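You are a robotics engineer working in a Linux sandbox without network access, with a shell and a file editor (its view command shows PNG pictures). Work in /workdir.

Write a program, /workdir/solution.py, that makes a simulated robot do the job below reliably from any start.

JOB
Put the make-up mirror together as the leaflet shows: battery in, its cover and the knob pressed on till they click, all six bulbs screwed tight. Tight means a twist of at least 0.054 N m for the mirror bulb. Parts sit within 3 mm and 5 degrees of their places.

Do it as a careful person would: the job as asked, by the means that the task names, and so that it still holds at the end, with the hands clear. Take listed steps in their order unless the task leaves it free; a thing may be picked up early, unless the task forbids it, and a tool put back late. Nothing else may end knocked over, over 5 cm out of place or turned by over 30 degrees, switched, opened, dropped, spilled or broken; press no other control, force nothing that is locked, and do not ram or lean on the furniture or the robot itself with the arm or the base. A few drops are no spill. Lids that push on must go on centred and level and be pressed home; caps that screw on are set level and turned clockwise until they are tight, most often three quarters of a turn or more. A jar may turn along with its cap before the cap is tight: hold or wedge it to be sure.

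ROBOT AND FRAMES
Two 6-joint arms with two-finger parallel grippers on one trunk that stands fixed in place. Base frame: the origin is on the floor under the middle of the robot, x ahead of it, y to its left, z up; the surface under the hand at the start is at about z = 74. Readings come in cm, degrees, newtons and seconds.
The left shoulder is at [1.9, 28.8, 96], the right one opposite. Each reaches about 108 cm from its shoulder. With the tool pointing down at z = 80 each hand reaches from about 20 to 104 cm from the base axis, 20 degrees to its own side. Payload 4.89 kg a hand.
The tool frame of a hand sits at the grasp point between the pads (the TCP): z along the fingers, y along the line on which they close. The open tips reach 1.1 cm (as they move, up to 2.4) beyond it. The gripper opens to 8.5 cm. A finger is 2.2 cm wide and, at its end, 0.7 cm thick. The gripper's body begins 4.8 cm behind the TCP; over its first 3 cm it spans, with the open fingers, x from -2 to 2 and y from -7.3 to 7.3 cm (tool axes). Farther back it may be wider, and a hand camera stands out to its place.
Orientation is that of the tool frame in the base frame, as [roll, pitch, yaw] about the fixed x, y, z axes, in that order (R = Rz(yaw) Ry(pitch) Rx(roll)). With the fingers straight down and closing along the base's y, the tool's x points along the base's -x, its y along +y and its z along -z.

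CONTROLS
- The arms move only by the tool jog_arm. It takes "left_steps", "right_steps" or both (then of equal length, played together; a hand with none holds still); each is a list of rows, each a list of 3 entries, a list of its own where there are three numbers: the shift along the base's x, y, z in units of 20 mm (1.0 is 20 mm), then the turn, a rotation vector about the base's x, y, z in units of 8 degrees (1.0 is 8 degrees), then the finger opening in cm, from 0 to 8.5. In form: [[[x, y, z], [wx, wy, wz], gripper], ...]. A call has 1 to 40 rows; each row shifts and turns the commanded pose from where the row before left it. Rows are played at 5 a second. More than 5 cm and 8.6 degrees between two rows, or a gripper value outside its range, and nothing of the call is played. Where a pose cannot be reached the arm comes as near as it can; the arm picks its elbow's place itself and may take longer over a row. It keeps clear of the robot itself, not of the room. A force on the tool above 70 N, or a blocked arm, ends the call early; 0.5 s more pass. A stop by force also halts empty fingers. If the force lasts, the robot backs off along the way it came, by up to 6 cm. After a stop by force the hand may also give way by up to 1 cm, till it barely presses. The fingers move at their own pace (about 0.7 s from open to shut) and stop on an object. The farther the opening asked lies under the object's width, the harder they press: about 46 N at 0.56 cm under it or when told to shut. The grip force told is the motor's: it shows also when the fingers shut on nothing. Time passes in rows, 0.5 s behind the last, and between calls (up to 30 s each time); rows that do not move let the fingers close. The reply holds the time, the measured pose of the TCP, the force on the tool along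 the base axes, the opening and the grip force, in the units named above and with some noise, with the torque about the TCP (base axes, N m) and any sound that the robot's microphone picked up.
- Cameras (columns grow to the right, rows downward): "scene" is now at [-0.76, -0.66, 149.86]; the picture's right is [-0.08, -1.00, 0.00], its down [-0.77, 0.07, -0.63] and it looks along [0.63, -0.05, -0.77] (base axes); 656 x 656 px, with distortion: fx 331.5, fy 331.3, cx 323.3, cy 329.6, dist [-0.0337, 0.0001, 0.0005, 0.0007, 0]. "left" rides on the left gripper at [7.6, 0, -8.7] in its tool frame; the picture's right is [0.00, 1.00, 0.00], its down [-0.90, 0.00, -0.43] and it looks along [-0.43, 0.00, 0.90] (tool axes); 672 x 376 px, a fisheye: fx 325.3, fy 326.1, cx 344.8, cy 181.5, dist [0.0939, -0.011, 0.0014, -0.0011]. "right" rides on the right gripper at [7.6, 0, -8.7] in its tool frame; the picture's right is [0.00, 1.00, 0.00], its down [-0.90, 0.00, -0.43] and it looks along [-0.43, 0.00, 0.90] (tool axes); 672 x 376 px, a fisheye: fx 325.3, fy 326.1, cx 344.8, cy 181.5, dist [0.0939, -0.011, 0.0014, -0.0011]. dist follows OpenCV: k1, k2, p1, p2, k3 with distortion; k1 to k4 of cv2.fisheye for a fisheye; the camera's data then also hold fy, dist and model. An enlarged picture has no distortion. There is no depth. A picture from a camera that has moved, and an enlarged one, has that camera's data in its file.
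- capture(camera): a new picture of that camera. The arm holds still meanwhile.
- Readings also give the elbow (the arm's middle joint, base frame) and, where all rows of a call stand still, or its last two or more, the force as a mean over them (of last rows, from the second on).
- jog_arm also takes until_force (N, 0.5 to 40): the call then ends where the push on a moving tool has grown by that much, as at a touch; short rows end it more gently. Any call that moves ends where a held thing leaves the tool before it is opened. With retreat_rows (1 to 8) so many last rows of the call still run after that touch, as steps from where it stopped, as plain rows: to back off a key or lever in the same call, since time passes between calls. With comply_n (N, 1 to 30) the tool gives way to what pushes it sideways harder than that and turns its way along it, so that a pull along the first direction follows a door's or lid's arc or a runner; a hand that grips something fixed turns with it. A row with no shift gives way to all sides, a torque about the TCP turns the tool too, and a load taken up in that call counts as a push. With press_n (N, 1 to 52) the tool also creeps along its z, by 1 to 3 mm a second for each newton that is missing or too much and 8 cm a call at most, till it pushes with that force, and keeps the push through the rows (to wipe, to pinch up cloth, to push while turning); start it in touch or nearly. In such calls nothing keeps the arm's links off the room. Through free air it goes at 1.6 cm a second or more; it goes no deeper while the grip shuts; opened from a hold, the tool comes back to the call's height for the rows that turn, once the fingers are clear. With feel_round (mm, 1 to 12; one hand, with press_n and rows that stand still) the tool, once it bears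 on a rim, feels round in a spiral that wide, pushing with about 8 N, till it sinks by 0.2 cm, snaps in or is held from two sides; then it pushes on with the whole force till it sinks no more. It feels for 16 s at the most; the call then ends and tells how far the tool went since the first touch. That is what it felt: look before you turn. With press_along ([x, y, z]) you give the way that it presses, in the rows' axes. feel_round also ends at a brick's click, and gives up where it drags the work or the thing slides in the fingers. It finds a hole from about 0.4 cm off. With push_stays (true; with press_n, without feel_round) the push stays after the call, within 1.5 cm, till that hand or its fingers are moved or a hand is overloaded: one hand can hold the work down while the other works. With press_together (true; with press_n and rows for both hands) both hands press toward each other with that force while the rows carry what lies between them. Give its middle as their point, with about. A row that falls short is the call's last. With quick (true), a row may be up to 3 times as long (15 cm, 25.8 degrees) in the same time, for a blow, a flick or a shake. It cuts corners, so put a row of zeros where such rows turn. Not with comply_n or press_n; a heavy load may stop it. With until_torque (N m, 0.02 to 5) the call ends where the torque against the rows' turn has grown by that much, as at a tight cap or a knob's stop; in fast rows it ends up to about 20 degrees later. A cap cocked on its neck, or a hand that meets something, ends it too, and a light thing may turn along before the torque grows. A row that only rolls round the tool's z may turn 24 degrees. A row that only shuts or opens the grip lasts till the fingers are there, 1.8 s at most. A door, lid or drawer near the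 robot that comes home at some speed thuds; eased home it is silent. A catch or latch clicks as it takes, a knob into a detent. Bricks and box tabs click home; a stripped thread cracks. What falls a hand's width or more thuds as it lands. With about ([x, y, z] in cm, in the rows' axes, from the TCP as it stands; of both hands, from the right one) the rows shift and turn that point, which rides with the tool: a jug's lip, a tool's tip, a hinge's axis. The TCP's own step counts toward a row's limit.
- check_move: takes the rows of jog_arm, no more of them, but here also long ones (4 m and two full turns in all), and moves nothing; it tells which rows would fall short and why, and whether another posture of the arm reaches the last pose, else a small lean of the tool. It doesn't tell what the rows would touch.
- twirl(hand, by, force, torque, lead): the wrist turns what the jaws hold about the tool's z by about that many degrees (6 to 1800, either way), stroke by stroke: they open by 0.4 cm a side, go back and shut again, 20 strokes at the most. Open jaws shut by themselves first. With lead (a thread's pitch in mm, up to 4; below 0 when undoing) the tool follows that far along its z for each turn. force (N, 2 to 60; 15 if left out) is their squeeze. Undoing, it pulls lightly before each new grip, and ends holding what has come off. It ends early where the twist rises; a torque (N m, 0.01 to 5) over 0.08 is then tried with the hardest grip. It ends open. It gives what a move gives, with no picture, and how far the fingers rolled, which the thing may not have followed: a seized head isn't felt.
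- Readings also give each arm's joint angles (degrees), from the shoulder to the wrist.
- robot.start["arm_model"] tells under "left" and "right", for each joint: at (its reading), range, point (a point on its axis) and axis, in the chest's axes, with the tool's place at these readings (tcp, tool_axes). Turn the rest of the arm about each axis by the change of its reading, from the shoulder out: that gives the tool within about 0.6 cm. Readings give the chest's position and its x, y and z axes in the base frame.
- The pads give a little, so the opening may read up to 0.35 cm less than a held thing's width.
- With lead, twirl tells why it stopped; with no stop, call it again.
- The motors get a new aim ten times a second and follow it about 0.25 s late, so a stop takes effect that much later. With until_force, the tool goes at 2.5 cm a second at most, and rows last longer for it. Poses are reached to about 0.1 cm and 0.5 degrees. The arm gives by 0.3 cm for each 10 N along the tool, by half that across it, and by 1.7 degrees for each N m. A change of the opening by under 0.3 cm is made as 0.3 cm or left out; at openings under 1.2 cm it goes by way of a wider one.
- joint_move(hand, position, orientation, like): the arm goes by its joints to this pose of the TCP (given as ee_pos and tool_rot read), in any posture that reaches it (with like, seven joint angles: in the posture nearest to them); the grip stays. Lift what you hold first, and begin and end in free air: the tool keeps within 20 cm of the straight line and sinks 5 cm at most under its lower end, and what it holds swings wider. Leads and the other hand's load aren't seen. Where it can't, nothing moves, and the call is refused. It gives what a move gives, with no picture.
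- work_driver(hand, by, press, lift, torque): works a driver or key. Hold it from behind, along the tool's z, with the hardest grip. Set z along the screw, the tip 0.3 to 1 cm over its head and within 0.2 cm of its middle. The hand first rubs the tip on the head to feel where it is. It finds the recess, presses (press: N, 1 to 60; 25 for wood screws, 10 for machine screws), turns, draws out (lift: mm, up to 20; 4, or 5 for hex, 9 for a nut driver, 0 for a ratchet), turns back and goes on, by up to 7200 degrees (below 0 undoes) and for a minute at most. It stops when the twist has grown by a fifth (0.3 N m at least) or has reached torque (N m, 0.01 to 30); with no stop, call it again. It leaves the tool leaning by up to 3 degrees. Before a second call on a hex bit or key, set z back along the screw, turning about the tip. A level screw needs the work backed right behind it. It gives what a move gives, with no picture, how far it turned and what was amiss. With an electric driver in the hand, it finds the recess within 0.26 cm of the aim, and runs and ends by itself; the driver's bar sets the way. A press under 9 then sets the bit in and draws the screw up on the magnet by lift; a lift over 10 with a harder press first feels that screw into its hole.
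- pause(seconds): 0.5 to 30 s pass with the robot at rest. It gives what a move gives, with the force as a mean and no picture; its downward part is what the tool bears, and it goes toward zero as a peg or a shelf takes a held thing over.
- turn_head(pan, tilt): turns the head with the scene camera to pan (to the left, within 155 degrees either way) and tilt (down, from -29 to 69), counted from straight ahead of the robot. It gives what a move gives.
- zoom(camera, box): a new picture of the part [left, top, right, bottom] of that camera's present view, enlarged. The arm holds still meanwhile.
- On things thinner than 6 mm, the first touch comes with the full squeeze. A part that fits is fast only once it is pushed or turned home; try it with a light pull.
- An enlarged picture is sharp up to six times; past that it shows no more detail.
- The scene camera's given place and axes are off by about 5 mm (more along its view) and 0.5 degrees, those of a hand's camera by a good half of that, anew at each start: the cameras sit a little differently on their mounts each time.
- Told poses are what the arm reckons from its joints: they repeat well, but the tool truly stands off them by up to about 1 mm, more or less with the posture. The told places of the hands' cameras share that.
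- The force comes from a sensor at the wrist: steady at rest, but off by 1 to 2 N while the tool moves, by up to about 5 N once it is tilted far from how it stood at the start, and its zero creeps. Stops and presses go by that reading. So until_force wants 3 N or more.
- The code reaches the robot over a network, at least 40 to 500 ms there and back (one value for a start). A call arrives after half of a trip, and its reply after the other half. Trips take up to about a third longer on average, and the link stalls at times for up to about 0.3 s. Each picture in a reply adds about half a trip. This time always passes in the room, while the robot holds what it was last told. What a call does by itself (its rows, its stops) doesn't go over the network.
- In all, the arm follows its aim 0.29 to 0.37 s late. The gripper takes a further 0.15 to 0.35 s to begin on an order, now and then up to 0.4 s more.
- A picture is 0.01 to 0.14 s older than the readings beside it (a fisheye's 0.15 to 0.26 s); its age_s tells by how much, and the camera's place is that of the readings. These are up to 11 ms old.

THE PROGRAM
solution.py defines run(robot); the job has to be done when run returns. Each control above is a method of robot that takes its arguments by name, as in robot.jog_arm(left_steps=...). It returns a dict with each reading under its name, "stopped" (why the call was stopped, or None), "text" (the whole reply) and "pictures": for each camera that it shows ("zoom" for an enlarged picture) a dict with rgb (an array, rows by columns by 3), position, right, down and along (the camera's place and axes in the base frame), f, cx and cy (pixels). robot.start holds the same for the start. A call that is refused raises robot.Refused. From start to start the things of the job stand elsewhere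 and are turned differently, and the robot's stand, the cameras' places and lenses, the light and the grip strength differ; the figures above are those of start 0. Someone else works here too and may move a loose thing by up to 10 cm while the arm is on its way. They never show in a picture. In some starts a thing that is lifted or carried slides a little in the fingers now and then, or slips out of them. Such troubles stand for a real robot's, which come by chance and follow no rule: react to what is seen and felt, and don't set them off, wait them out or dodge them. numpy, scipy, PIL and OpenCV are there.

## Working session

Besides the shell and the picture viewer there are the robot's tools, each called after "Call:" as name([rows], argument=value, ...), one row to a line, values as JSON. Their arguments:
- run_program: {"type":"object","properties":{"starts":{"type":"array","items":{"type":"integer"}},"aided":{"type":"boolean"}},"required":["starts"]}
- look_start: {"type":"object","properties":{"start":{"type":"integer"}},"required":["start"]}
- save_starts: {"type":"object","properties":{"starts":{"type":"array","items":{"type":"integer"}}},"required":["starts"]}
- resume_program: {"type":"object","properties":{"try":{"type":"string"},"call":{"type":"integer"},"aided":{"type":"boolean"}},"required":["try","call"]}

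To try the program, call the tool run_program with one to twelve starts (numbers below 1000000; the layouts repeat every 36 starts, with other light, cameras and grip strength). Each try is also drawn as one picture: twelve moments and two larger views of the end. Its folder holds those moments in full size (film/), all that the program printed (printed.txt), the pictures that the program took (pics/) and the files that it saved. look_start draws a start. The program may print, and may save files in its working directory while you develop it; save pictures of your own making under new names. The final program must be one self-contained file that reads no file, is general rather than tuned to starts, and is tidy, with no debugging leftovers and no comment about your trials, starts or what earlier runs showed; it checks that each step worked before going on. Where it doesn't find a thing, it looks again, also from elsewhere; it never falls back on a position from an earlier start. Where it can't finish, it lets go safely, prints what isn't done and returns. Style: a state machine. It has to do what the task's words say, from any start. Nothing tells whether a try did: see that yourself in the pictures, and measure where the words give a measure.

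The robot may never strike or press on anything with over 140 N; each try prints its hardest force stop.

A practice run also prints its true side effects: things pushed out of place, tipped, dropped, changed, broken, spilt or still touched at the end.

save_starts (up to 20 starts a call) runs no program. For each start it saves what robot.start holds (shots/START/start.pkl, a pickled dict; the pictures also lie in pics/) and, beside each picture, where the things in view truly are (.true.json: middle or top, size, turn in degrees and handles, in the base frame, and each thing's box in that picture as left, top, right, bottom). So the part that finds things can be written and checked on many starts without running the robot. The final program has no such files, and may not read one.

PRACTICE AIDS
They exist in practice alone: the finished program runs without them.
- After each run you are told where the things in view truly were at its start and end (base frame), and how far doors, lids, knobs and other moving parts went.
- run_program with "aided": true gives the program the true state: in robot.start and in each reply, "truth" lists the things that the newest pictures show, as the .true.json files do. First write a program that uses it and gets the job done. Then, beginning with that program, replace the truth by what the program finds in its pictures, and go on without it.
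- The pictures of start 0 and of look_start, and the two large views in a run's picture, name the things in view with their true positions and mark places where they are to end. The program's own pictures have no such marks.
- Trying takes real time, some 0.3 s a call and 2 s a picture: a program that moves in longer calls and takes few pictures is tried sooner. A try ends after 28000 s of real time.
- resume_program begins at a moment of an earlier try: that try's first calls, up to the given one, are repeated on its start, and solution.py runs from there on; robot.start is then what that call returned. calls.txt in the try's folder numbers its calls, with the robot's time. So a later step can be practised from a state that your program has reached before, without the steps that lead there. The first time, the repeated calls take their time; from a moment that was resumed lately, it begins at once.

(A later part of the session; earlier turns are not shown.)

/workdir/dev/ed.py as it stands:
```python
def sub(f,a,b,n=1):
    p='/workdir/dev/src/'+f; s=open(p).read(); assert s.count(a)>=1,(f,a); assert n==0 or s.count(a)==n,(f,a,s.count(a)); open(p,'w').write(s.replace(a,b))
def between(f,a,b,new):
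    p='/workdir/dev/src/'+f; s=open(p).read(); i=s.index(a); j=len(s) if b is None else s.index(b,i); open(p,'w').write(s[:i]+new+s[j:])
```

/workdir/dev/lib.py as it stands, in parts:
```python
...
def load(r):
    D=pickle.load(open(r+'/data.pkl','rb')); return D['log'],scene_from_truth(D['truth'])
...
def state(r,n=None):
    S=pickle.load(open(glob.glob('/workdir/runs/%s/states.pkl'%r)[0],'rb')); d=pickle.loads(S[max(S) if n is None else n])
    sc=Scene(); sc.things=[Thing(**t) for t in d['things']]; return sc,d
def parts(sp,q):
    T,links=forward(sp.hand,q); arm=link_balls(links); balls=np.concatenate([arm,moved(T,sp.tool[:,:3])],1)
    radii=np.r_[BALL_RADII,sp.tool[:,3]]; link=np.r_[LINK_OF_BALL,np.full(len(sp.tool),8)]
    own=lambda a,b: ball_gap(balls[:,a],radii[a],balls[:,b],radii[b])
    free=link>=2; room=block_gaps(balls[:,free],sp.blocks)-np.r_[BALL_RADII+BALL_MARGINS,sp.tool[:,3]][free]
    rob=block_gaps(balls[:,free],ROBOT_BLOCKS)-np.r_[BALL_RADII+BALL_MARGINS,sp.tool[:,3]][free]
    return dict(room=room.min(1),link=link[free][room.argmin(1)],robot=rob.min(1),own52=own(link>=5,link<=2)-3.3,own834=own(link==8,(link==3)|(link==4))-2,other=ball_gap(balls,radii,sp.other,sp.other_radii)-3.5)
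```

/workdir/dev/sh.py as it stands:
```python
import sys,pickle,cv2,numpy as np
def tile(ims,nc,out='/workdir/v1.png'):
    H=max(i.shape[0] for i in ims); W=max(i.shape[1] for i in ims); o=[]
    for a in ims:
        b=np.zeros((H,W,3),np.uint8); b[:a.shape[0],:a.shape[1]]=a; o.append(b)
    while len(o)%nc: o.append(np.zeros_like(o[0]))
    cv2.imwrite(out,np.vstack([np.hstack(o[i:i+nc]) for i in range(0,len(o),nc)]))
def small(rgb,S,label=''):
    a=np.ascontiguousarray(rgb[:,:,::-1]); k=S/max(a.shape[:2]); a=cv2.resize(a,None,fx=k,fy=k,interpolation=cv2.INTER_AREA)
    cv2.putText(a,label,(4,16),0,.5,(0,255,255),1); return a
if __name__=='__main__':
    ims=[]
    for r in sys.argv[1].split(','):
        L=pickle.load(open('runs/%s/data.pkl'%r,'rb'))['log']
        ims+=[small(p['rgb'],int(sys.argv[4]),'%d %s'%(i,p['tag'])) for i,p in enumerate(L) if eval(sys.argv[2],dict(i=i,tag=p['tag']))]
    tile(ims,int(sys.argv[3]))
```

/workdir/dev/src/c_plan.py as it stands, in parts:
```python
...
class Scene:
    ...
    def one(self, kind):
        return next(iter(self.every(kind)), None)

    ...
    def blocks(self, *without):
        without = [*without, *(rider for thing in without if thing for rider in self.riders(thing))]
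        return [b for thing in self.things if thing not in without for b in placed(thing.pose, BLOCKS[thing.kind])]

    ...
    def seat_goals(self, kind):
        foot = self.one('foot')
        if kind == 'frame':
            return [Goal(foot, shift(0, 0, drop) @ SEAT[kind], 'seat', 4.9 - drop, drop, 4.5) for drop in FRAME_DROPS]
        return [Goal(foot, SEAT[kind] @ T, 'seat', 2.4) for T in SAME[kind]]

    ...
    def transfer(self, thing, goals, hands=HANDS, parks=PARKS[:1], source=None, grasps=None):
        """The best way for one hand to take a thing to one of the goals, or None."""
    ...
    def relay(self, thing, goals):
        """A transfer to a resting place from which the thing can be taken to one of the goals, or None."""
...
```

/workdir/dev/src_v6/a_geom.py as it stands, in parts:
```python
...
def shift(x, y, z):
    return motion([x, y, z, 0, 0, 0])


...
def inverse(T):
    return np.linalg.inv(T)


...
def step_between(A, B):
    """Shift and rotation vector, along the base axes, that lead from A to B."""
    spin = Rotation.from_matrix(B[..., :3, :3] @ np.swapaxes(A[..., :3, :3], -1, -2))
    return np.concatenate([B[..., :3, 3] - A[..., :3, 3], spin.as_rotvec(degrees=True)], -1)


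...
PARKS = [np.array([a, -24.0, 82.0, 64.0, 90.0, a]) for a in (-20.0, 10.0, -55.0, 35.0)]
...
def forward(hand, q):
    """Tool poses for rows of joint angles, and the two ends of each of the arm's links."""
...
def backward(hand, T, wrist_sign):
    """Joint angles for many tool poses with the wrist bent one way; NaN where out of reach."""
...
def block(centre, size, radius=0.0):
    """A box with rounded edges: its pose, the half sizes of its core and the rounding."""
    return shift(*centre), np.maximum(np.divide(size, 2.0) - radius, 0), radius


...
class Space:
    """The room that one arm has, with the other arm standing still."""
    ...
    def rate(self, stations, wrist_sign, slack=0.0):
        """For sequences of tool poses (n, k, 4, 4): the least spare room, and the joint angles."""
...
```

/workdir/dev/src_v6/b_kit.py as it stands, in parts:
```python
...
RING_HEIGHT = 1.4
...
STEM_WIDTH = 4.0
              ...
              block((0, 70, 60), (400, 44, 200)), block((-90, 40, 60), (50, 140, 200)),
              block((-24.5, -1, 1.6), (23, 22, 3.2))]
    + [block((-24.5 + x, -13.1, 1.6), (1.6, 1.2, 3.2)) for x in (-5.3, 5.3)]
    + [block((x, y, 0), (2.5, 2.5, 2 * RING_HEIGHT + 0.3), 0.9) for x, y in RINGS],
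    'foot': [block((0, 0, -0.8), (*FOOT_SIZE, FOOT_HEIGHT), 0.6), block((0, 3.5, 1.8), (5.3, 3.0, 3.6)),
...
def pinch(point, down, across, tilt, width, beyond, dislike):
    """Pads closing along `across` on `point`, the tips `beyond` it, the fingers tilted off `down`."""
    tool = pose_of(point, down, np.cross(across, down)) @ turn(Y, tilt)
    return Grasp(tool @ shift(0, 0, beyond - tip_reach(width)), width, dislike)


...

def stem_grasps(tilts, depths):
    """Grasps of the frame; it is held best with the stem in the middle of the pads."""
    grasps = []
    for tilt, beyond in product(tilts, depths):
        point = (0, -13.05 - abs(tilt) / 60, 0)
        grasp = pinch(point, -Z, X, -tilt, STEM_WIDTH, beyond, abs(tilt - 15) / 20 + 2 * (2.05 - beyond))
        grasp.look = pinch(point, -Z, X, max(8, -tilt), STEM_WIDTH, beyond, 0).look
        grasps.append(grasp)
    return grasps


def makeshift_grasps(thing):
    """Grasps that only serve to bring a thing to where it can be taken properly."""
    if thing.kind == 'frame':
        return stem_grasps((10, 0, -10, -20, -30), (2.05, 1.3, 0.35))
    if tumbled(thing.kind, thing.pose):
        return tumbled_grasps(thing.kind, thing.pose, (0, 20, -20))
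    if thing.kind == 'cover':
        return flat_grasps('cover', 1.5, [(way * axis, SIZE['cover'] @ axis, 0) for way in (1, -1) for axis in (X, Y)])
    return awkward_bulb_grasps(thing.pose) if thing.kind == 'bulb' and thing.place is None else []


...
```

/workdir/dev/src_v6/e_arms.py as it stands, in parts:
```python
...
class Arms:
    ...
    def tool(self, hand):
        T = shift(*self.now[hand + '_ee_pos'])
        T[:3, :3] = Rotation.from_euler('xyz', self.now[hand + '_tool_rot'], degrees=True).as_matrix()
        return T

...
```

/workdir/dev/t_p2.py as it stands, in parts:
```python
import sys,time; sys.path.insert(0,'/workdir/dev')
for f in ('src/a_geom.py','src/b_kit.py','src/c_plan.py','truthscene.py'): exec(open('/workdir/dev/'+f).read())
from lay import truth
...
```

```bash
cd /workdir && cat dev/src/da_find.py && cat dev/x8.py && cat dev/lib.py
```

```text
# ---------------------------------------------------------------- finding things

COUNT = {'cover': 1, 'battery': 1, 'bulb': 6, 'knob': 1}
GOOD_FIT = 0.45
TOP_EDGES = {'foot': [rectangle((0, 0, 0), FOOT_SIZE, 2.25)],
             'frame': [rectangle((0, 0, 0.9), (20, 23), 1.2), rectangle((0, 0, 0.9), (11.2, 20.4))]}
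KIT_OUTLINE = [Marking(rectangle((*BOARD_MIDDLE, 0), BOARD_SIZE - 1.0))] + [
    Marking(moved(pose, edge)) for kind, pose in (('foot', FOOT_ON_BOARD), ('frame', FRAME_IN_CRADLE))
    for edge in TOP_EDGES[kind]]
HEADINGS = [turn(Z, yaw) for yaw in range(0, 180, 12)]
USUAL_WAYS = {'bulb': [shift(0, 0, RESTING_HEIGHT['bulb']) @ turn(Z, yaw) @ turn(X, tilt)
                       for yaw in range(0, 360, 15) for tilt in (70, 90)],
              'knob': [lying('knob', np.eye(4))],
              **{kind: [lying(kind, T) for T in HEADINGS] for kind in ('battery', 'cover')}}
ODD_WAYS = {kind: [lying(kind, T @ turn(*way)) for T in HEADINGS for way in ways] for kind, ways in (
    ('knob', [(X, 90), (X, 180)]), ('battery', [(X, 90), (X, 25), (X, -25)]),
    ('cover', [(X, angle) for angle in (25, -25, 90, 160, -160)] + [(Y, angle) for angle in (20, -20, 90)]))}


def find_level(views, shape, poses, tries=5, spacing=6.5):
    """The best fit of a flat shape near any of many poses, and its quality."""
    ends = np.vstack([piece.ends for piece in shape])
    cuts = (np.linalg.norm(ends[:, 1] - ends[:, 0], axis=1) / spacing).astype(int)
    points = np.array([a + (b - a) * (k + 0.5) / n for (a, b), n in zip(ends, cuts) for k in range(n)])
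    tangents = np.repeat(unit(ends[:, 1] - ends[:, 0]), cuts, 0)
    scores = []
    for part in np.array_split(poses, len(poses) // 2000 + 1):
        total, seen = 0, 0
        for view in views:
            pixels = view.project(moved(part, points))
            normals = unit(view.project(moved(part, points + 0.1 * tangents)) - pixels)[..., ::-1] * (1, -1)
            total = total + along_edges(view, pixels, normals, 6).sum(1)
            seen = seen + view.holds(pixels).sum(1)
        scores.append(total / (seen + 0.4 * len(points)))
    scores, fits = np.concatenate(scores), []
    for _ in range(tries):
        guess = poses[scores.argmax()]
        fits.append(fit(views, shape, guess, (2, 2, 0, 0, 0, 3)))
        scores[np.abs(step_between(guess, poses)).max(1) < 8] = -1
    return best_of(fits)


def find_board(views):
    spots = motion([(x, y, BOARD_Z, 0, 0, 0) for x in np.arange(30, 105, 2.5) for y in np.arange(-70, 80, 2.5)])
    return find_level(views, KIT_OUTLINE, np.concatenate([spots @ turn(Z, yaw) for yaw in range(-180, 1, 5)]))


def find_leaflet(views, board):
    card = [Marking(moved(LEAFLET_FACE, rectangle((0, 14.85, 0), (42.3, 29.7))))]
    spots = motion([(x, y, TABLE_Z - BOARD_Z, 0, 0, yaw)
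                    for x in range(-24, 20, 2) for y in np.arange(21, 32, 1.5) for yaw in range(-9, 10, 3)])
    return find_level(views, card, board @ spots, 3)


def find_standing(view, scene):
    """The pose of the frame if the view shows it standing in the foot, else None."""
    frame = scene.one('frame')
    seat, blockers = frame.pose if frame.place else scene.one('foot').pose @ SEAT['frame'], scene.blockers(frame)
    pose, quality = fit([view], SHAPE['frame'], seat, (0.4, 0, 0.4, 1, 2, 0.5), blockers, seat @ shift(0, -16, 0))
    note('standing', quality, showing(view, BODY, pose, blockers), step_between(seat, pose), view=view, items=[('frame', pose)])  # DEV
    return pose if min(quality, showing(view, BODY, pose, blockers)) > GOOD_FIT else None


def find_moved(view, scene, thing, spot):
    """The foot or the lying frame, anywhere near a spot of the board, and the quality of the fit."""
    heights = [RESTING_HEIGHT[thing.kind]] + [FRAME_IN_CRADLE[2, 3], 5.7] * (thing.kind == 'frame')
    blockers = scene.blockers(thing)
    outline, guesses = [Marking(edge) for edge in TOP_EDGES[thing.kind]], []
    for height in heights:
        spots = scene.one('board').pose @ motion([(spot[0] + x, spot[1] + y, height, 0, 0, 0)
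                                                  for x, y in product(np.arange(-15, 15.1, 1.0), repeat=2)])
        level, _ = find_level([view], outline, np.concatenate([spots @ turn(Z, a) for a in range(0, 180, 5)]), 4, 2.2)
        guesses += [level, level @ turn(Z, 180)]
    pose, quality = fit_large(view, thing.kind, guesses, blockers)
    if thing.kind == 'frame':       # only the stem tells which way round it lies
        pose, stem = best_of((T, showing(view, STEM, T, blockers)) for T in (pose, pose @ turn(Z, 180)))
        note('stem', stem)  # DEV
        quality *= stem > 0.25
    return pose, quality


def fit_large(view, kind, guesses, blockers):
    """Fits the foot or the lying frame; height and tilt stay as guessed unless the picture speaks against that."""
    level, tilted = (best_of(fit([view], SHAPE[kind], guess, doubt, blockers) for guess in guesses)
                     for doubt in ((0.5, 0.5, 0, 0, 0, 1.5), (0.6, 0.6, 0.6, 3, 3, 2)))
    if tilted[1] < level[1] + 0.04 and level[1] > GOOD_FIT + 0.1:
        return level
    for doubt in ((0.8, 0.8, 1.2, 7, 7, 2), (0.4, 0.4, 0.5, 2, 2, 1)):
        tilted = best_of([tilted, fit([view], SHAPE[kind], tilted[0], doubt, blockers)])
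    return tilted if tilted[1] > level[1] + 0.04 else level


def likeness(view, kind, points):
    """How much the picture looks like a part of this kind at each point: by its tint, or by being round."""
    centres = view.project(points)[:, None]
    colours = np.log(cv2.GaussianBlur(view.rgb, (0, 0), 1.0) + 6)
    if kind in ('battery', 'cover'):
        red, green, blue = sample(colours, centres)[:, 0].T
        pink = red - 1.55 * green + 0.55 * blue
        pink -= np.median(pink)
        if kind == 'battery':
            return np.clip(pink / -0.35, 0, 1)
        return np.clip(pink / 0.15, 0, 1) * (green > np.median(green) - 0.4) * (pink < 0.5)
    sight = unit(points - view.eye)
    across = unit(np.cross(sight, X))
    spokes = circle((0, 0, 0), 1, 20)[:, :2] @ np.stack([across, np.cross(sight, across)], 1)
    radius = 1.8 if kind == 'bulb' else 1.4
    rim = view.project(points[:, None] + radius * spokes)
    inside = np.concatenate([centres, view.project(points[:, None] + 0.5 * radius * spokes[:, ::3])], 1)
    patchy = np.ptp(sample(colours, inside)[..., 1], axis=1)
    return along_edges(view, rim, unit(rim - centres), 2.0).mean(1) * np.clip(1.4 - 0.8 * patchy, 0.4, 1)


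def likely_spots(view, scene, kind, fallen):
    """Points where the view may show a part of this kind that is not known yet, the likeliest first."""
    board = scene.one('board')
    xs, ys = np.arange(-55, 60, 0.4), np.arange(-24.5, 42, 0.4)
    spots = np.stack([*np.meshgrid(xs, ys), np.zeros((len(ys), len(xs)))], -1).reshape(-1, 3)
    points = moved(board.pose, spots)
    ground = scene.ground_under(points)
    points[:, 2] = ground + RESTING_HEIGHT[kind]
    clear = (view.eye[2] - points[:, 2] > 0.66 * np.linalg.norm(view.eye - points, axis=1)) & (
        block_gaps(points, scene.blocks(*scene.supports(kind))) > 0.4) & ((ground <= BOARD_Z) | fallen)
    sunk = (ground > BOARD_Z) * (kind in SEAT) * RESTING_HEIGHT[kind]       # in its seat only its top shows
    clear[clear] = view.sees((points + sunk[:, None] * Z)[clear], scene.blockers(board))
    if kind == 'knob':
        clear &= np.linalg.norm(spots[:, None, :2] - RINGS, axis=2).min(1) > 1.8
    score = np.zeros(len(spots))
    if clear.any():
        score[clear] = np.concatenate([likeness(view, kind, part) for part in np.array_split(points[clear], 2)])
    score = cv2.GaussianBlur(score.reshape(len(ys), -1), (0, 0), 3 if kind in ('battery', 'cover') else 0.5).ravel()
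    while score.max() > 0.33:
        best = points[score.argmax()]
        score[np.linalg.norm(points - best, axis=1) < 2.6] = 0
        if block_gaps(best, scene.blocks(*scene.supports(kind))) > 0.4:
            yield best


def likely_poses(view, kind, point, ways):
    """The three poses near the point that suit the picture best, for these ways of lying over the ground."""
    nudges = motion([(x, y, 0, 0, 0, 0) for x, y in product(np.linspace(-0.9, 0.9, 9), repeat=2)])
    ranked = []
    for way in ways:
        guess = on_sight_line(view, point, point[2] - RESTING_HEIGHT[kind] + way[2, 3], way)
        line = Outline(view, SHAPE[kind], guess, (), 80)
        score = line.agreement(nudges @ guess, 0.15) / (len(line.points) + 10)
        ranked.append((score.max(), nudges[score.argmax()] @ guess))
    return [guess for _, guess in sorted(ranked, key=lambda found: -found[0])[:3]]


def on_sight_line(view, point, height, way):
    """The pose, turned that way, that shows where the point does but lies at another height."""
    pose, sight = way.copy(), point - view.eye
    pose[:3, 3] = view.eye + sight * (height - view.eye[2]) / sight[2]
    return pose


def recognise(view, scene, kind, point, fallen):
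    """The part of this kind that the view shows near the point, or None; one that has `fallen` may lie any way."""
    blockers = scene.blockers()
    for index in range(len(RINGS)) if kind == 'bulb' else ():
        standing = scene.ring_pose(index)
        if np.linalg.norm(np.cross(standing[:3, 3] - point, unit(point - view.eye))) < 1.0:
            pose, quality = fit([view], SHAPE[kind], standing, (0.15, 0.15, 0.05, 1, 1, 0), blockers)
            if quality > 0.55 and distance(pose, standing) < 0.45:
                return Thing(kind, standing, ('ring', index))
    pose, quality = fit_loose(view, scene, kind, likely_poses(view, kind, point, USUAL_WAYS[kind]), blockers)
    if fallen and kind in SIZE and quality < 0.75 and view.sees(circle(point, 0.6 * SIZE[kind][0])).all():
        odd, odd_quality = fit_loose(view, scene, kind, likely_poses(view, kind, point, ODD_WAYS[kind]), blockers)
        if odd_quality > max(quality, GOOD_FIT) + 0.05:
            pose, quality = odd, odd_quality
    note('recognise', kind, round(quality, 2), pose, view=view, items=[(kind, pose)])  # DEV
    needed = GOOD_FIT + 0.15 * (scene.ground_under(pose[:3, 3]) > BOARD_Z)      # the foot has edges of its own
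    good = quality > needed and scene.has_room(kind, pose, -0.9, *scene.supports(kind))
    return Thing(kind, pose) if good else None


def fit_loose(view, scene, kind, guesses, blockers):
    """The best fit of a loose part from any of the guesses, and its quality."""
    if kind != 'bulb':
        return best_of(fit_flat(view, scene, kind, guess, blockers) for guess in guesses)

    def fit_bulb(guess):
        pose, quality = fit([view], SHAPE[kind], guess, (0.3, 0.3, 0.3, 8, 8, 8), blockers)
        neck_seen = view.sees(moved(pose, [(0, 0, -2.3), (0, 0, -3.5)]), [*blockers, (pose, SHAPE[kind][:1])])
        return pose, quality - 0.1 * (abs(pose[2, 2]) > 0.6) - 0.08 * (not neck_seen.any())

    pose, quality = best_of(fit_bulb(guess) for guess in guesses)
    # The globe alone makes a fair fit, whichever way the thread points.
    headings = range(0, 360, 24) if 0.3 < quality < 0.64 else ()
    return best_of([(pose, quality)] + [fit_bulb(shift(*pose[:3, 3]) @ turn(Z, a) @ turn(X, 83)) for a in headings])


def fit_flat(view, scene, kind, guess, blockers):
    """Fits battery, cover or knob; one that seems to lie with a face on the ground is taken to do so exactly."""
    tilt, spin = (10, 0) if kind == 'knob' and abs(guess[2, 2]) > 0.5 else (5, 5)
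    pose, quality = fit([view], SHAPE[kind], guess, (0.3, 0.3, 0.3, tilt, tilt, spin), blockers)

    def levelled(T):
        up = max(np.vstack([T[:3, :3].T, -T[:3, :3].T]), key=lambda axis: axis[2])
        way = turn(unit(np.cross(up, Z)), angle_between(up, Z)) @ shift(*-T[:3, 3]) @ T
        level = on_sight_line(view, T[:3, 3], scene.ground_under(T[:3, 3]) + lying(kind, way)[2, 3], way)
        return fit([view], SHAPE[kind], level, (0.15, 0.15, 0, 0, 0, spin / 2), blockers)

    level, level_quality = best_of(levelled(T) for T in (guess, pose))
    if level_quality > quality - 0.04:
        pose, quality = level, level_quality
    elif pose[2, 3] < level[2, 3] - 0.25:       # it cannot lie below the ground
        pose = on_sight_line(view, pose[:3, 3], level[2, 3] - 0.1, pose)
    return right_way_up(view, kind, pose, blockers), quality


def right_way_up(view, kind, pose, blockers):
    """The pose, turned over if the picture shows the part's hollow side where it should not, or the reverse."""
    if kind not in HOLLOW or abs(pose[2, 2]) < 0.5:
        return pose
    upturned = pose if pose[2, 2] < 0 else pose @ turn(X, 180)
    hollow = showing(view, HOLLOW[kind], upturned, blockers)
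    return upturned if hollow > (0.35 if pose[2, 2] > 0 else 0.2) else upturned @ turn(X, 180)

# stress test: early slips of foot, frame and bulbs; high release of the frame
_play = Arms.play; _follow = Arms.follow; _dropped = []; _st = {}
def follow(a, hand, route, pace=1.0):
    w = note.worker
    k = w.held.kind if w.held and hand == w.hand else None
    if k == 'bulb' and w.scene.one('frame').place: k = 'bulb2'
    _st['tag'] = k if k in ('foot', 'frame', 'bulb', 'bulb2') and _dropped.count(k) < (2 if k == 'frame' else 1) else None
    try: return _follow(a, hand, route, pace)
    finally: _st['tag'] = None
def play(a, hand, steps, rest=0, **o):
    tag = _st.get('tag')
    if not tag: return _play(a, hand, steps, rest, **o)
    _st['tag'] = None; _dropped.append(tag); w = note.worker
    r = np.random.default_rng(int(abs(a.robot.start['left_ee_pos'][0]) * 100) + len(_dropped))
    n = int(r.integers(5, 9)); steps = np.reshape(steps, (-1, 6))[:n]
    rows = [[(s[:3] / 2).tolist(), (s[3:] / 8).tolist(), a.jaws[hand] if i < len(steps) - 2 else w.width + 0.7] for i, s in enumerate(steps)]
    a.call('jog_arm', **{hand + '_steps': rows + [[[0, 0, 0], [0, 0, 0], w.width + 0.7]] * 4})
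    note('DROP', tag, a.tool(hand) @ w.hold); print('DROP', tag, 'from z %.1f' % (a.tool(hand) @ w.hold)[2, 3])
    _play(a, hand, [], 4)
    return 'forced slip'
Arms.follow = follow; Arms.play = play
_check = Worker.check_place
def check(w, thing):
    _check(w, thing)
    if thing.kind == 'frame' and 'lose' not in _dropped:
        _dropped.append('lose'); raise w.lose(thing, 'is doubted on purpose')
Worker.check_place = check
_better = Scene.better_foot_place
def better(s):
    g = _better(s)
    return g if g or 'foot' in _dropped else Goal(s.one('board'), FOOT_ON_BOARD @ shift(0, 2, 0))
Scene.better_foot_place = better
MOST_SETBACKS = 16
_open = Job.open_sockets
def run(robot):
    global FRAME_DROPS
    note.start(robot); job = Job(robot); note.worker = job.worker
    k = int(abs(robot.start['left_ee_pos'][0]) * 100)
    FRAME_DROPS = [(0.9, 1.5), (1.5,)][k % 2]
    Job.open_sockets = lambda s: [i for i in _open(s) if i == k % 6]
    try: return job.run()
    finally: note.end()
import sys,time,pickle,glob,os; sys.path.insert(0,'/workdir/dev')
for f in sorted(glob.glob('/workdir/dev/src/*.py'))+['/workdir/dev/truthscene.py','/workdir/dev/note.py']: exec(compile(open(f).read(),f,'exec'))
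from sh import tile,small
np.set_printoptions(precision=2,suppress=True,linewidth=200)
RUNS=sorted(glob.glob('/workdir/runs/009_*')+glob.glob('/workdir/runs/010_*'),key=lambda r:int(r.split('start')[1]))
def load(r):
    D=pickle.load(open(r+'/data.pkl','rb')); return D['log'],scene_from_truth(D['truth'])
def mk(p,err=np.eye(4)): return View(p,p['hand'],p['tool'],p['opening'],err)
def draw(view,items,k=2,blockers=(),crop=None,label=''):
    a=cv2.resize(view.picture['rgb'][:,:,::-1],None,fx=k,fy=k,interpolation=cv2.INTER_CUBIC); allp=[]
    a=(255*(a/255.)**.8).astype(np.uint8)
    for shape,pose in items:
        o=Outline(view,shape,pose,blockers,500); allp.append(o.pixels)
        for u in o.pixels: cv2.circle(a,tuple(int(round(v)) for v in (u+.5)*k-.5),1 if k>2 else 0,(0,0,255),-1)
    if crop:
        P=np.vstack(allp)*k
        if len(P):
            c=(P.min(0)+P.max(0))/2; x,y=np.clip(c-crop/2,0,np.maximum(np.array(a.shape[1::-1])-crop,0)).astype(int); a=a[y:y+crop,x:x+crop].copy()
        else: a=a[:crop,:crop].copy()
    cv2.putText(a,label,(4,16),0,.5,(0,255,255),1)
    return a

def loadlog(r):
    L=pickle.load(open(glob.glob('/workdir/runs/%s*/log.pkl'%r)[0] if '/' not in r else r,'rb'))
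    for p in L: p['rgb']=cv2.imdecode(p['rgb'],1)
    return L
def mkv(p): return View(p,p['hand'],p['tool'],p['opening'],p['mount'])
def scene_of(p):
    sc=Scene(); sc.things=[Thing(*t) for t in p['things']]; return sc
def state(r,n=None):
    S=pickle.load(open(glob.glob('/workdir/runs/%s/states.pkl'%r)[0],'rb')); d=pickle.loads(S[max(S) if n is None else n])
    sc=Scene(); sc.things=[Thing(**t) for t in d['things']]; return sc,d
def parts(sp,q):
    T,links=forward(sp.hand,q); arm=link_balls(links); balls=np.concatenate([arm,moved(T,sp.tool[:,:3])],1)
    radii=np.r_[BALL_RADII,sp.tool[:,3]]; link=np.r_[LINK_OF_BALL,np.full(len(sp.tool),8)]
    own=lambda a,b: ball_gap(balls[:,a],radii[a],balls[:,b],radii[b])
    free=link>=2; room=block_gaps(balls[:,free],sp.blocks)-np.r_[BALL_RADII+BALL_MARGINS,sp.tool[:,3]][free]
    rob=block_gaps(balls[:,free],ROBOT_BLOCKS)-np.r_[BALL_RADII+BALL_MARGINS,sp.tool[:,3]][free]
    return dict(room=room.min(1),link=link[free][room.argmin(1)],robot=rob.min(1),own52=own(link>=5,link<=2)-3.3,own834=own(link==8,(link==3)|(link==4))-2,other=ball_gap(balls,radii,sp.other,sp.other_radii)-3.5)
```

```bash
cd /workdir && cp -r dev/src dev/src_v7 && cat dev/note.py && cat dev/ed.py && cat dev/resume.py && ls runs | tail -12
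```

```text
import pickle, time
def yaw_of(T): return float(np.degrees(np.arctan2(T[1, 0], T[0, 0])))
Arms.force=lambda self,hand: np.array(self.now[hand + '_ft_force'], float)
class _Note:
    def __init__(s): s.log=[]; s.truth=[]; s.worker=None; s.n=0
    def start(s,robot): s.truth=list(robot.start.get('truth') or []); s.f=open('notes.txt','w')
    def fmt(s,v):
        if isinstance(v,np.ndarray):
            if v.shape==(4,4): return '%s@%.0f'%(s.fmt(v[:3,3]),yaw_of(v))
            return '['+' '.join('%.2f'%x for x in v.ravel())+']'
        if isinstance(v,(float,np.floating)): return '%.2f'%v
        return str(v)
    def __call__(s,*a,view=None,items=()):
        if not hasattr(s,'f'): return
        now=s.worker.arms.now if s.worker else {}
        txt=' '.join(s.fmt(v) for v in a)
        names={'battery':'mirror battery','cover':'battery cover','knob':'dimmer knob','bulb':'mirror bulb','frame':'mirror frame','foot':'mirror foot','leaflet':'mirror leaflet'}
        off={'bulb':(0,0,-.87),'frame':(0,-3.5,.6),'foot':(0,0,1.0),'leaflet':(0,0,13.3)}
        for k,T in items:
            c=[t for t in (getattr(s,'last',None) or []) if t['name']==names.get(k)]
            if c:
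                p=moved(T,off.get(k,(0,0,0))); t=min(c,key=lambda t:np.linalg.norm(p-t['centre']))
                txt+=' |%s err %s tilt %d/%d'%(k[:3],s.fmt(p-t['centre']),t['tilt'],angle_between(T[:3,2],Z))
        if view is not None:
            s.log.append(dict(view.picture,hand=view.hand,tool=view.tool,opening=s.worker.arms.opening(view.hand),mount=s.worker.arms.mount_error[view.hand],items=list(items),tag=txt,things=[(t.kind,t.pose,t.place) for t in s.worker.scene.things]))
            s.log[-1]['rgb']=cv2.imencode('.jpg',view.picture['rgb'],[1,97])[1]
            txt+=' #%d'%(len(s.log)-1)
        s.f.write('%d c%d %s\n'%(now.get('clock',0),s.n,txt)); s.f.flush()
    def lines(s,reply,robot):
        for l in reply['text'].splitlines():
            if not l.startswith(('clock','left_','right_','chest','head','heard','left joints','right joints','fingers rolled')) and 'since the first' not in l and '.png' not in l and 'push' not in l[:60] and 'twist' not in l: s('TEXT',l[:200])
        if 'left_joint angles' in reply: s.q={h:np.delete(np.array(reply[h+'_joint angles']),2) for h in HANDS}
    def save(s):
        w=s.worker; th=w.scene.things
        s.states=getattr(s,'states',{})
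        s.states[s.n]=pickle.dumps(dict(things=[dict(t.__dict__) for t in th],mount=w.arms.mount_error,jaws=w.arms.jaws,q=getattr(s,'q',None),hand=w.hand,held=th.index(w.held) if w.held in th else None,hold=w.hold,width=w.width,lens={h:dict(l,rgb=np.zeros((376,672,0))) for h,l in w.arms.lens.items() if h in HANDS}))
    def restore(s,w):
        if RESUME is None: return False
        import base64
        s.n=RESUME[0]; d=pickle.loads(base64.b64decode(RESUME[1])); w.scene.things=[Thing(**{k:v for k,v in t.items() if k!='failures'}) for t in d['things']]; w.calibrated=list(HANDS); w.arms.mount_error=d['mount']; w.arms.jaws=d['jaws']; w.hand=d['hand']
        w.held=None if d['held'] is None else w.scene.things[d['held']]; w.hold=d['hold']; w.width=d['width']; w.arms.lens=d['lens']; return True
    def end(s):
        pickle.dump(getattr(s,'states',{}),open('states.pkl','wb'))
        pickle.dump(s.log,open('log.pkl','wb')); s('end cpu %.0f'%time.process_time())
note=_Note()
RESUME=None
def sub(f,a,b,n=1):
    p='/workdir/dev/src/'+f; s=open(p).read(); assert s.count(a)>=1,(f,a); assert n==0 or s.count(a)==n,(f,a,s.count(a)); open(p,'w').write(s.replace(a,b))
def between(f,a,b,new):
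    p='/workdir/dev/src/'+f; s=open(p).read(); i=s.index(a); j=len(s) if b is None else s.index(b,i); open(p,'w').write(s[:i]+new+s[j:])
import sys,pickle,base64,glob
r,n=sys.argv[1],int(sys.argv[2])
S=pickle.load(open(glob.glob('/workdir/runs/%s*/states.pkl'%r)[0],'rb'))
s=''.join(open(f).read() for f in sorted(glob.glob('/workdir/dev/src/*.py')))+open('/workdir/dev/note.py').read()
s+='RESUME=(%d,%r)\n'%(n,base64.b64encode(S[n]))
if len(sys.argv)>3: s+=open(sys.argv[3]).read()
open('/workdir/solution.py','w').write(s); compile(s,'s','exec')
031_start28
032_start28
033_start21
033_start22
033_start23
033_start24
033_start27
033_start28
033_start29
033_start31
033_start38
033_start46
```

```bash
cd /workdir && for s in 22 28 23 24 29 38 21; do echo == $s; head -14 runs/033_start$s/printed.txt | cut -c1-150; done
```

```text
== 22
DROP bulb from z 84.4
stand_bulbs: the right hand was stopped on its way: forced slip
recover: the bulb is no longer held
stand_bulbs: the bulb lies differently from what was planned for
stand_bulbs: the bulb is not where it was
DROP foot from z 85.0
place_foot: the left hand was stopped on its way: forced slip
recover: the foot is no longer held
DROP frame from z 90.6
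raise_frame: the left hand was stopped on its way: forced slip
recover: the frame is no longer held
raise_frame: the frame cannot be reached
raise_frame: the frame cannot be reached
raise_frame: the frame cannot be reached
== 28
DROP bulb from z 84.3
stand_bulbs: the right hand was stopped on its way: forced slip
recover: the bulb is no longer held
DROP foot from z 78.5
place_foot: the left hand was stopped on its way: forced slip
DROP frame from z 88.1
raise_frame: the left hand was stopped on its way: forced slip
recover: the frame is no longer held
raise_frame: the frame cannot be reached
raise_frame: the frame cannot be reached
raise_frame: the frame cannot be reached
raise_frame: the frame cannot be reached
raise_frame: the frame cannot be reached
raise_frame: the frame cannot be reached
== 23
DROP bulb from z 85.5
stand_bulbs: the left hand was stopped on its way: forced slip
recover: the bulb is no longer held
stand_bulbs: the bulb lies differently from what was planned for
stand_bulbs: the bulb is not where it was
DROP foot from z 85.2
place_foot: the left hand was stopped on its way: forced slip
recover: the foot is no longer held
DROP frame from z 88.9
raise_frame: the left hand was stopped on its way: forced slip
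recover: the frame is no longer held
raise_frame: the frame cannot be reached
raise_frame: the frame cannot be reached
raise_frame: the frame cannot be reached
== 24
DROP bulb from z 85.3
stand_bulbs: the right hand was stopped on its way: forced slip
recover: the bulb is no longer held
DROP foot from z 78.5
place_foot: the left hand was stopped on its way: forced slip
DROP frame from z 88.2
raise_frame: the left hand was stopped on its way: forced slip
recover: the frame is no longer held
raise_frame: the frame cannot be reached
raise_frame: the frame cannot be reached
raise_frame: the frame cannot be reached
raise_frame: the frame cannot be reached
raise_frame: the frame cannot be reached
raise_frame: the frame cannot be reached
== 29
DROP bulb from z 85.2
stand_bulbs: the right hand was stopped on its way: forced slip
recover: the bulb is no longer held
DROP foot from z 78.4
place_foot: the left hand was stopped on its way: forced slip
DROP frame from z 88.8
raise_frame: the left hand was stopped on its way: forced slip
recover: the frame is no longer held
raise_frame: the frame cannot be reached
raise_frame: the frame cannot be reached
raise_frame: the frame cannot be reached
raise_frame: the frame cannot be reached
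raise_frame: the frame cannot be reached
raise_frame: the frame cannot be reached
== 38
DROP bulb from z 85.1
stand_bulbs: the right hand was stopped on its way: forced slip
recover: the bulb is no longer held
stand_bulbs: the bulb is not where it was
DROP foot from z 78.4
place_foot: the left hand was stopped on its way: forced slip
DROP frame from z 86.3
raise_frame: the left hand was stopped on its way: forced slip
recover: the frame is no longer held
DROP frame from z 86.6
raise_frame: the left hand was stopped on its way: forced slip
recover: the frame is no longer held
survey: there is no free way for the left arm
survey: there is no free way for the left arm
== 21
DROP bulb from z 85.0
stand_bulbs: the right hand was stopped on its way: forced slip
recover: the bulb is no longer held
stand_bulbs: the bulb is not where it was
DROP foot from z 78.4
place_foot: the right hand was stopped on its way: forced slip
DROP frame from z 87.9
raise_frame: the left hand was stopped on its way: forced slip
recover: the frame is no longer held
DROP frame from z 88.6
raise_frame: the left hand was stopped on its way: forced slip
recover: the frame is no longer held
raise_frame: the frame is doubted on purpose
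survey: the frame was not found
```

```bash
cd /workdir && cat > /tmp/e1.py <<'EOF'
exec(open('dev/ed.py').read())
between('b_kit.py', "              block((-24.5, -1, 1.6), (23, 22, 3.2))]", "    + [block((x, y, 0), (2.5, 2.5, 2 * RING_HEIGHT",
'''              block((-24.4, -1, 1.2), (22.4, 21.2, 2.4))]
    + [block((x, -1, 1.6), (1.2, 21.2, 3.4)) for x in (-35, -13.8)]       # the frame's cradle, its lugs and its posts
    + [block((-24.5 + x, y, 1.6), (1.6, 1.2, 3.2)) for x in (-5.4, 5.4) for y in (-13.1, 11)]
''')
sub('b_kit.py', '''def stem_grasps(tilts, depths):
    """Grasps of the frame; it is held best with the stem in the middle of the pads."""
    grasps = []
    for tilt, beyond in product(tilts, depths):
        point = (0, -13.05 - abs(tilt) / 60, 0)
        grasp = pinch(point, -Z, X, -tilt, STEM_WIDTH, beyond, abs(tilt - 15) / 20 + 2 * (2.05 - beyond))
''','''def stem_grasps(tilts, depths, outs=(0,)):
    """Grasps of the frame; it is held best close to its body, with the stem in the middle of the pads."""
    grasps = []
    for tilt, beyond, out in product(tilts, depths, outs):
        point = (0, -13.05 - abs(tilt) / 60 - out, 0)
        grasp = pinch(point, -Z, X, -tilt, STEM_WIDTH, beyond, abs(tilt - 15) / 20 + 2 * (2.05 - beyond) + out / 2)
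''')
sub('b_kit.py', "return stem_grasps((10, 0, -10, -20, -30), (2.05, 1.3, 0.35))", "return stem_grasps((10, 0, -10, -20, -30), (2.05, 1.3, 0.35), (0, 1.5, 3))")
EOF
python /tmp/e1.py && cat > /tmp/t1.py <<'EOF'
exec(open('/workdir/dev/lib.py').read())
for s in (22,28,23,24,29):
    S=pickle.load(open(glob.glob('/workdir/runs/033_start%d/states.pkl'%s)[0],'rb'))
    sc,d=state('033_start%d'%s); fr=sc.one('frame'); fr.lost=False
    rel=inverse(sc.one('board').pose)@fr.pose
    t=time.time(); p=sc.transfer(fr,sc.seat_goals('frame'),parks=PARKS); r=sc.relay(fr,sc.seat_goals('frame'))
    print(s,step_between(np.eye(4),rel),'direct',p and (p.hand,round(p.cost,2),p.grasp.tool[:3,3]),'relay',r and (r.hand,round(r.cost,2),r.grasp.tool[:3,3],r.goal.offset[:3,3]),round(time.time()-t,1))
EOF
python /tmp/t1.py
```

```text
22 [-22.24   3.96   3.84   1.76  -0.51  -1.61] direct None relay ('left', np.float64(3.94), array([  0.  , -12.97,   1.91]), array([-24.5,  -1. ,   3.3])) 0.1
28 [-24.51   2.13   3.82   1.77   0.47  -0.41] direct ('left', np.float64(5.94), array([  0.  , -12.97,   1.91])) relay ('right', np.float64(4.36), array([  0.  , -12.97,   1.91]), array([-24.5,  -1. ,   3.3])) 0.2
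23 [-23.15   2.2    3.75   1.87  -0.96  -0.05] direct None relay ('left', np.float64(3.93), array([  0.  , -12.97,   1.91]), array([-24.5,  -1. ,   3.3])) 0.1
24 [-24.32   1.31   3.73   2.34  -0.33  -0.53] direct ('left', np.float64(5.86), array([  0.  , -12.97,   1.91])) relay ('right', np.float64(4.42), array([  0.  , -12.97,   1.91]), array([-24.5,  -1. ,   3.3])) 0.2
29 [-20.13   1.3    3.79   1.47  -4.3   -9.35] direct ('left', np.float64(6.37), array([  0.  , -12.97,   1.91])) relay ('left', np.float64(4.82), array([  0.  , -12.97,   1.91]), array([-24.5,  -1. ,   3.3])) 0.1
```

```bash
cd /workdir && grep -n "DROP" -A8 runs/033_start38/notes.txt | sed -n '20,70p' | cut -c1-220; cat > /tmp/t2.py <<'EOF'
exec(open('/workdir/dev/lib.py').read())
sc,d=state('033_start38'); fr=sc.one('frame')
print(step_between(np.eye(4),inverse(sc.one('board').pose)@fr.pose),fr.lost,d['q'],d['jaws'])
q=d['q']['left']; sp=Space('left',sc.blocks(),d['q']['right'],d['jaws']['left']); print(parts(sp,q)); T=forward('left',q)[0][0]; print(step_between(np.eye(4),inverse(fr.pose)@T))
sp2=Space('left',sc.blocks(fr),d['q']['right'],d['jaws']['left']); print(parts(sp2,q))
for k in (1,2,3): 
    out=shift(*-k*T[:3,2])@T; print(k,backward('left',out,np.sign(q[4])),sp.rate(out[None,None],np.sign(q[4]))[0], parts(sp,backward('left',out,np.sign(q[4]))))
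EOF
python /tmp/t2.py
```

```text
--
228:718 c306 DROP frame [49.93 36.83 86.28]@-91
229-721 c307 SETBACK raise_frame the left hand was stopped on its way: forced slip
230-725 c309 SETBACK recover the frame is no longer held
231-738 c313 TEXT taken
232-738 c313 standing 0.08 0.13 [-0.42 0.18 -0.01 -0.20 -1.59 -0.73] |fra err [7.32 -24.73 12.68] tilt 0/91 #68
233-738 c313 stem 0.38
234-738 c313 find again frame 0.80 |fra err [-0.06 -0.05 -0.00] tilt 0/0 #69
235-745 c315 TEXT taken
236-745 c315 find again foot 0.78 |foo err [-0.09 0.01 -0.00] tilt 0/0 #70
--
243:774 c326 DROP frame [50.22 36.87 86.65]@-91
244-776 c327 SETBACK raise_frame the left hand was stopped on its way: forced slip
245-781 c329 SETBACK recover the frame is no longer held
246-781 c329 SETBACK survey there is no free way for the left arm
247-781 c329 SETBACK survey there is no free way for the left arm
248-781 c329 SETBACK survey there is no free way for the left arm
249-781 c329 SETBACK survey there is no free way for the left arm
250-781 c329 SETBACK survey there is no free way for the left arm
251-781 c329 SETBACK survey there is no free way for the left arm
[-23.85   0.54  11.85   3.56   1.81  -0.64] True {'left': array([-12.5,  21.8, 113.2, -55.9, -94.5, -12.5]), 'right': array([-20. , -24.1,  82.1,  64.2,  90. , -20.3])} {'left': 5.1, 'right': 8.5}
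{'room': array([-0.11]), 'link': array([8]), 'robot': array([5.49]), 'own52': array([12.98]), 'own834': array([8.94]), 'other': array([38.26])}
[ -0.03 -13.32   0.12 119.18 119.29 -16.03]
{'room': array([5.49]), 'link': array([2]), 'robot': array([5.49]), 'own52': array([12.98]), 'own834': array([8.94]), 'other': array([38.26])}
1 [[-12.37  21.03 112.4  -57.48 -94.47 -12.37]] [0.27] {'room': array([0.27]), 'link': array([8]), 'robot': array([5.49]), 'own52': array([13.13]), 'own834': array([8.89]), 'other': array([38.26])}
2 [[-12.24  20.31 111.56 -59.05 -94.45 -12.24]] [0.35] {'room': array([0.35]), 'link': array([8]), 'robot': array([5.49]), 'own52': array([13.31]), 'own834': array([8.8]), 'other': array([38.25])}
3 [[-12.11  19.62 110.7  -60.62 -94.43 -12.11]] [-inf] {'room': array([0.37]), 'link': array([8]), 'robot': array([5.49]), 'own52': array([13.5]), 'own834': array([8.71]), 'other': array([38.24])}
```

```bash
cd /workdir && grep -h " standing " runs/03[0-3]_*/notes.txt | cut -c1-140 | awk '{print}' | sort -k4,4n | tail -42; sed -n '/^def showing/,/^$/p' dev/src/d_see.py; grep -n "BODY\|^STEM" dev/src/*.py
```

```text
1040 c404 standing 0.56 0.37 [0.01 -0.03 0.00 0.08 -0.05 0.18] |fra err [0.05 -0.04 -0.00] tilt 90/90 #129
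931 c371 standing 0.56 0.39 [0.03 0.13 -0.00 -0.09 -0.22 0.42] |fra err [0.04 -0.02 -0.00] tilt 90/90 #111
838 c347 standing 0.57 0.37 [0.05 0.10 -0.00 -0.12 -0.21 0.31] |fra err [0.06 -0.05 -0.00] tilt 90/90 #87
884 c359 standing 0.58 0.39 [0.06 0.11 -0.00 -0.18 -0.30 0.37] |fra err [0.07 -0.04 -0.00] tilt 90/90 #99
1031 c402 standing 0.62 0.41 [-0.02 0.05 -0.00 0.22 -0.02 -0.13] |fra err [0.02 0.05 -0.00] tilt 90/90 #127
1072 c418 standing 0.62 0.44 [-0.03 0.01 -0.00 -0.05 -0.15 0.08] |fra err [-0.03 0.07 -0.00] tilt 90/90 #105
830 c345 standing 0.62 0.41 [0.06 0.22 -0.00 0.02 -0.22 0.08] |fra err [0.07 0.08 -0.00] tilt 90/90 #85
876 c357 standing 0.62 0.41 [0.03 0.21 -0.00 0.03 -0.25 0.05] |fra err [0.04 0.07 -0.00] tilt 90/90 #97
922 c369 standing 0.63 0.43 [0.01 0.20 -0.00 -0.05 -0.27 0.06] |fra err [0.02 0.06 -0.00] tilt 90/90 #109
946 c375 standing 0.63 -0.05 [-0.00 0.09 -0.00 0.08 -0.13 0.15] |fra err [0.00 -0.04 -0.00] tilt 90/90 #115
1016 c398 standing 0.64 0.41 [-0.01 -0.00 -0.00 0.29 -0.04 -0.16] |fra err [0.02 0.01 -0.00] tilt 90/90 #123
807 c339 standing 0.64 -0.04 [0.02 0.11 -0.00 0.08 -0.13 0.13] |fra err [0.02 -0.03 -0.00] tilt 90/90 #79
822 c343 standing 0.64 0.43 [0.04 0.15 -0.00 -0.14 -0.15 0.18] |fra err [0.04 -0.00 -0.00] tilt 90/90 #83
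853 c351 standing 0.64 -0.04 [0.02 0.13 -0.00 0.05 -0.17 0.12] |fra err [0.03 -0.01 -0.00] tilt 90/90 #91
900 c363 standing 0.64 -0.04 [0.00 0.13 -0.00 0.16 -0.16 0.14] |fra err [0.01 -0.01 -0.00] tilt 90/90 #103
960 c379 standing 0.64 0.45 [0.02 0.15 -0.00 -0.23 -0.23 0.18] |fra err [0.03 -0.01 -0.00] tilt 90/90 #119
1009 c396 standing 0.65 -0.07 [-0.01 -0.05 -0.00 0.35 0.10 -0.03] |fra err [0.02 -0.04 -0.00] tilt 90/90 #121
1023 c400 standing 0.65 0.42 [-0.02 -0.00 -0.00 0.05 0.05 0.02] |fra err [0.00 -0.01 -0.00] tilt 90/90 #125
1055 c414 standing 0.65 0.44 [0.00 -0.00 -0.00 -0.12 -0.03 0.01] |fra err [0.00 0.05 -0.00] tilt 90/90 #101
1063 c416 standing 0.65 0.44 [0.11 -0.04 0.00 0.09 -0.19 -0.11] |fra err [0.12 0.03 -0.00] tilt 90/90 #103
814 c341 standing 0.65 0.42 [-0.02 0.15 -0.00 0.08 -0.23 0.01] |fra err [-0.01 0.01 -0.00] tilt 90/90 #81
861 c353 standing 0.65 0.44 [0.02 0.13 -0.00 0.02 -0.35 0.03] |fra err [0.04 -0.01 -0.00] tilt 90/90 #93
868 c355 standing 0.65 0.44 [0.02 0.16 -0.00 -0.17 -0.23 0.19] |fra err [0.03 0.01 -0.00] tilt 90/90 #95
914 c367 standing 0.65 0.45 [0.04 0.15 -0.00 -0.14 -0.18 0.22] |fra err [0.04 -0.00 -0.00] tilt 90/90 #107
952 c377 standing 0.65 0.44 [-0.03 0.15 -0.00 0.04 -0.32 0.05] |fra err [-0.02 0.01 -0.00] tilt 90/90 #117
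1003 c452 standing 0.66 0.05 [0.02 0.04 -0.00 0.00 -0.16 0.07] |fra err [0.09 -0.08 -0.00] tilt 90/90 #166
1113 c500 standing 0.66 0.44 [-0.02 0.00 -0.00 0.12 0.03 -0.04] |fra err [0.13 -0.09 -0.00] tilt 90/90 #190
907 c365 standing 0.66 0.42 [-0.01 0.15 -0.00 0.04 -0.35 0.01] |fra err [0.01 0.01 -0.00] tilt 90/90 #105
1009 c454 standing 0.67 0.47 [0.07 0.02 -0.00 -0.05 -0.55 0.05] |fra err [0.16 -0.10 -0.01] tilt 90/90 #168
1107 c498 standing 0.67 0.00 [-0.05 0.02 -0.00 0.16 0.26 0.09] |fra err [0.09 -0.07 -0.00] tilt 90/90 #188
1047 c412 standing 0.68 0.41 [0.03 -0.03 0.00 0.18 -0.19 -0.16] |fra err [0.04 0.04 -0.00] tilt 90/90 #99
1119 c502 standing 0.68 0.50 [-0.04 0.02 -0.00 -0.12 0.13 0.14] |fra err [0.11 -0.09 -0.01] tilt 90/90 #192
1001 c395 standing 0.69 0.50 [-0.02 0.01 -0.00 -0.17 -0.21 0.23] |fra err [-0.00 0.06 -0.00] tilt 90/90 #95
754 c353 standing 0.69 0.39 [-0.02 -0.07 -0.00 -0.08 -0.49 -0.06] |fra err [-0.06 -0.14 -0.00] tilt 90/90 #78
761 c355 standing 0.69 0.47 [-0.02 -0.03 -0.00 -0.28 -0.17 0.06] |fra err [-0.08 -0.11 -0.00] tilt 90/90 #80
801 c372 standing 0.69 0.39 [0.03 -0.04 -0.00 0.21 -0.28 -0.13] |fra err [-0.03 -0.13 -0.00] tilt 90/90 #84
808 c374 standing 0.69 0.49 [-0.01 0.03 -0.00 -0.14 -0.03 -0.03] |fra err [-0.08 -0.09 -0.00] tilt 90/90 #86
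987 c391 standing 0.69 -0.04 [0.03 -0.02 -0.00 0.14 -0.11 0.15] |fra err [0.04 0.05 0.00] tilt 90/89 #91
994 c393 standing 0.69 0.45 [0.00 -0.05 -0.00 0.06 -0.35 0.02] |fra err [0.03 0.01 -0.00] tilt 90/90 #93
1040 c410 standing 0.70 -0.03 [0.05 -0.06 0.00 0.31 0.08 -0.05] |fra err [0.04 0.02 0.00] tilt 90/89 #97
748 c351 standing 0.70 0.04 [0.00 -0.06 -0.00 0.20 -0.08 0.04] |fra err [-0.05 -0.11 0.00] tilt 90/89 #76
794 c370 standing 0.71 0.02 [0.06 -0.02 -0.00 0.35 0.05 -0.03] |fra err [-0.02 -0.11 -0.00] tilt 90/90 #82
def showing(view, piece, pose, blockers):
    """Which share of the outline of one piece of a shape lies on edges of the view."""
    line = Outline(view, [piece], pose, blockers, 100)
    return line.agreement(pose[None], 0.04)[0] / (len(line.points) + 5)

dev/src/b_kit.py:25:STEM_WIDTH = 4.0
dev/src/d_see.py:92:BODY, STEM = slab((0, 0), (20, 23), (-0.9, 0.9), 1.2, 0.1), slab((0, -15), (3.72, 7), (-0.9, 0.9), 0.1, 0.1)
dev/src/d_see.py:98:    'frame': [BODY, STEM, Marking(rectangle((0, 0, 0.95), (11.2, 20.4)))]
dev/src/da_find.py:62:    note('standing', quality, showing(view, BODY, pose, blockers), step_between(seat, pose), view=view, items=[('frame', pose)])  # DEV
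dev/src/da_find.py:63:    return pose if min(quality, showing(view, BODY, pose, blockers)) > GOOD_FIT else None
```

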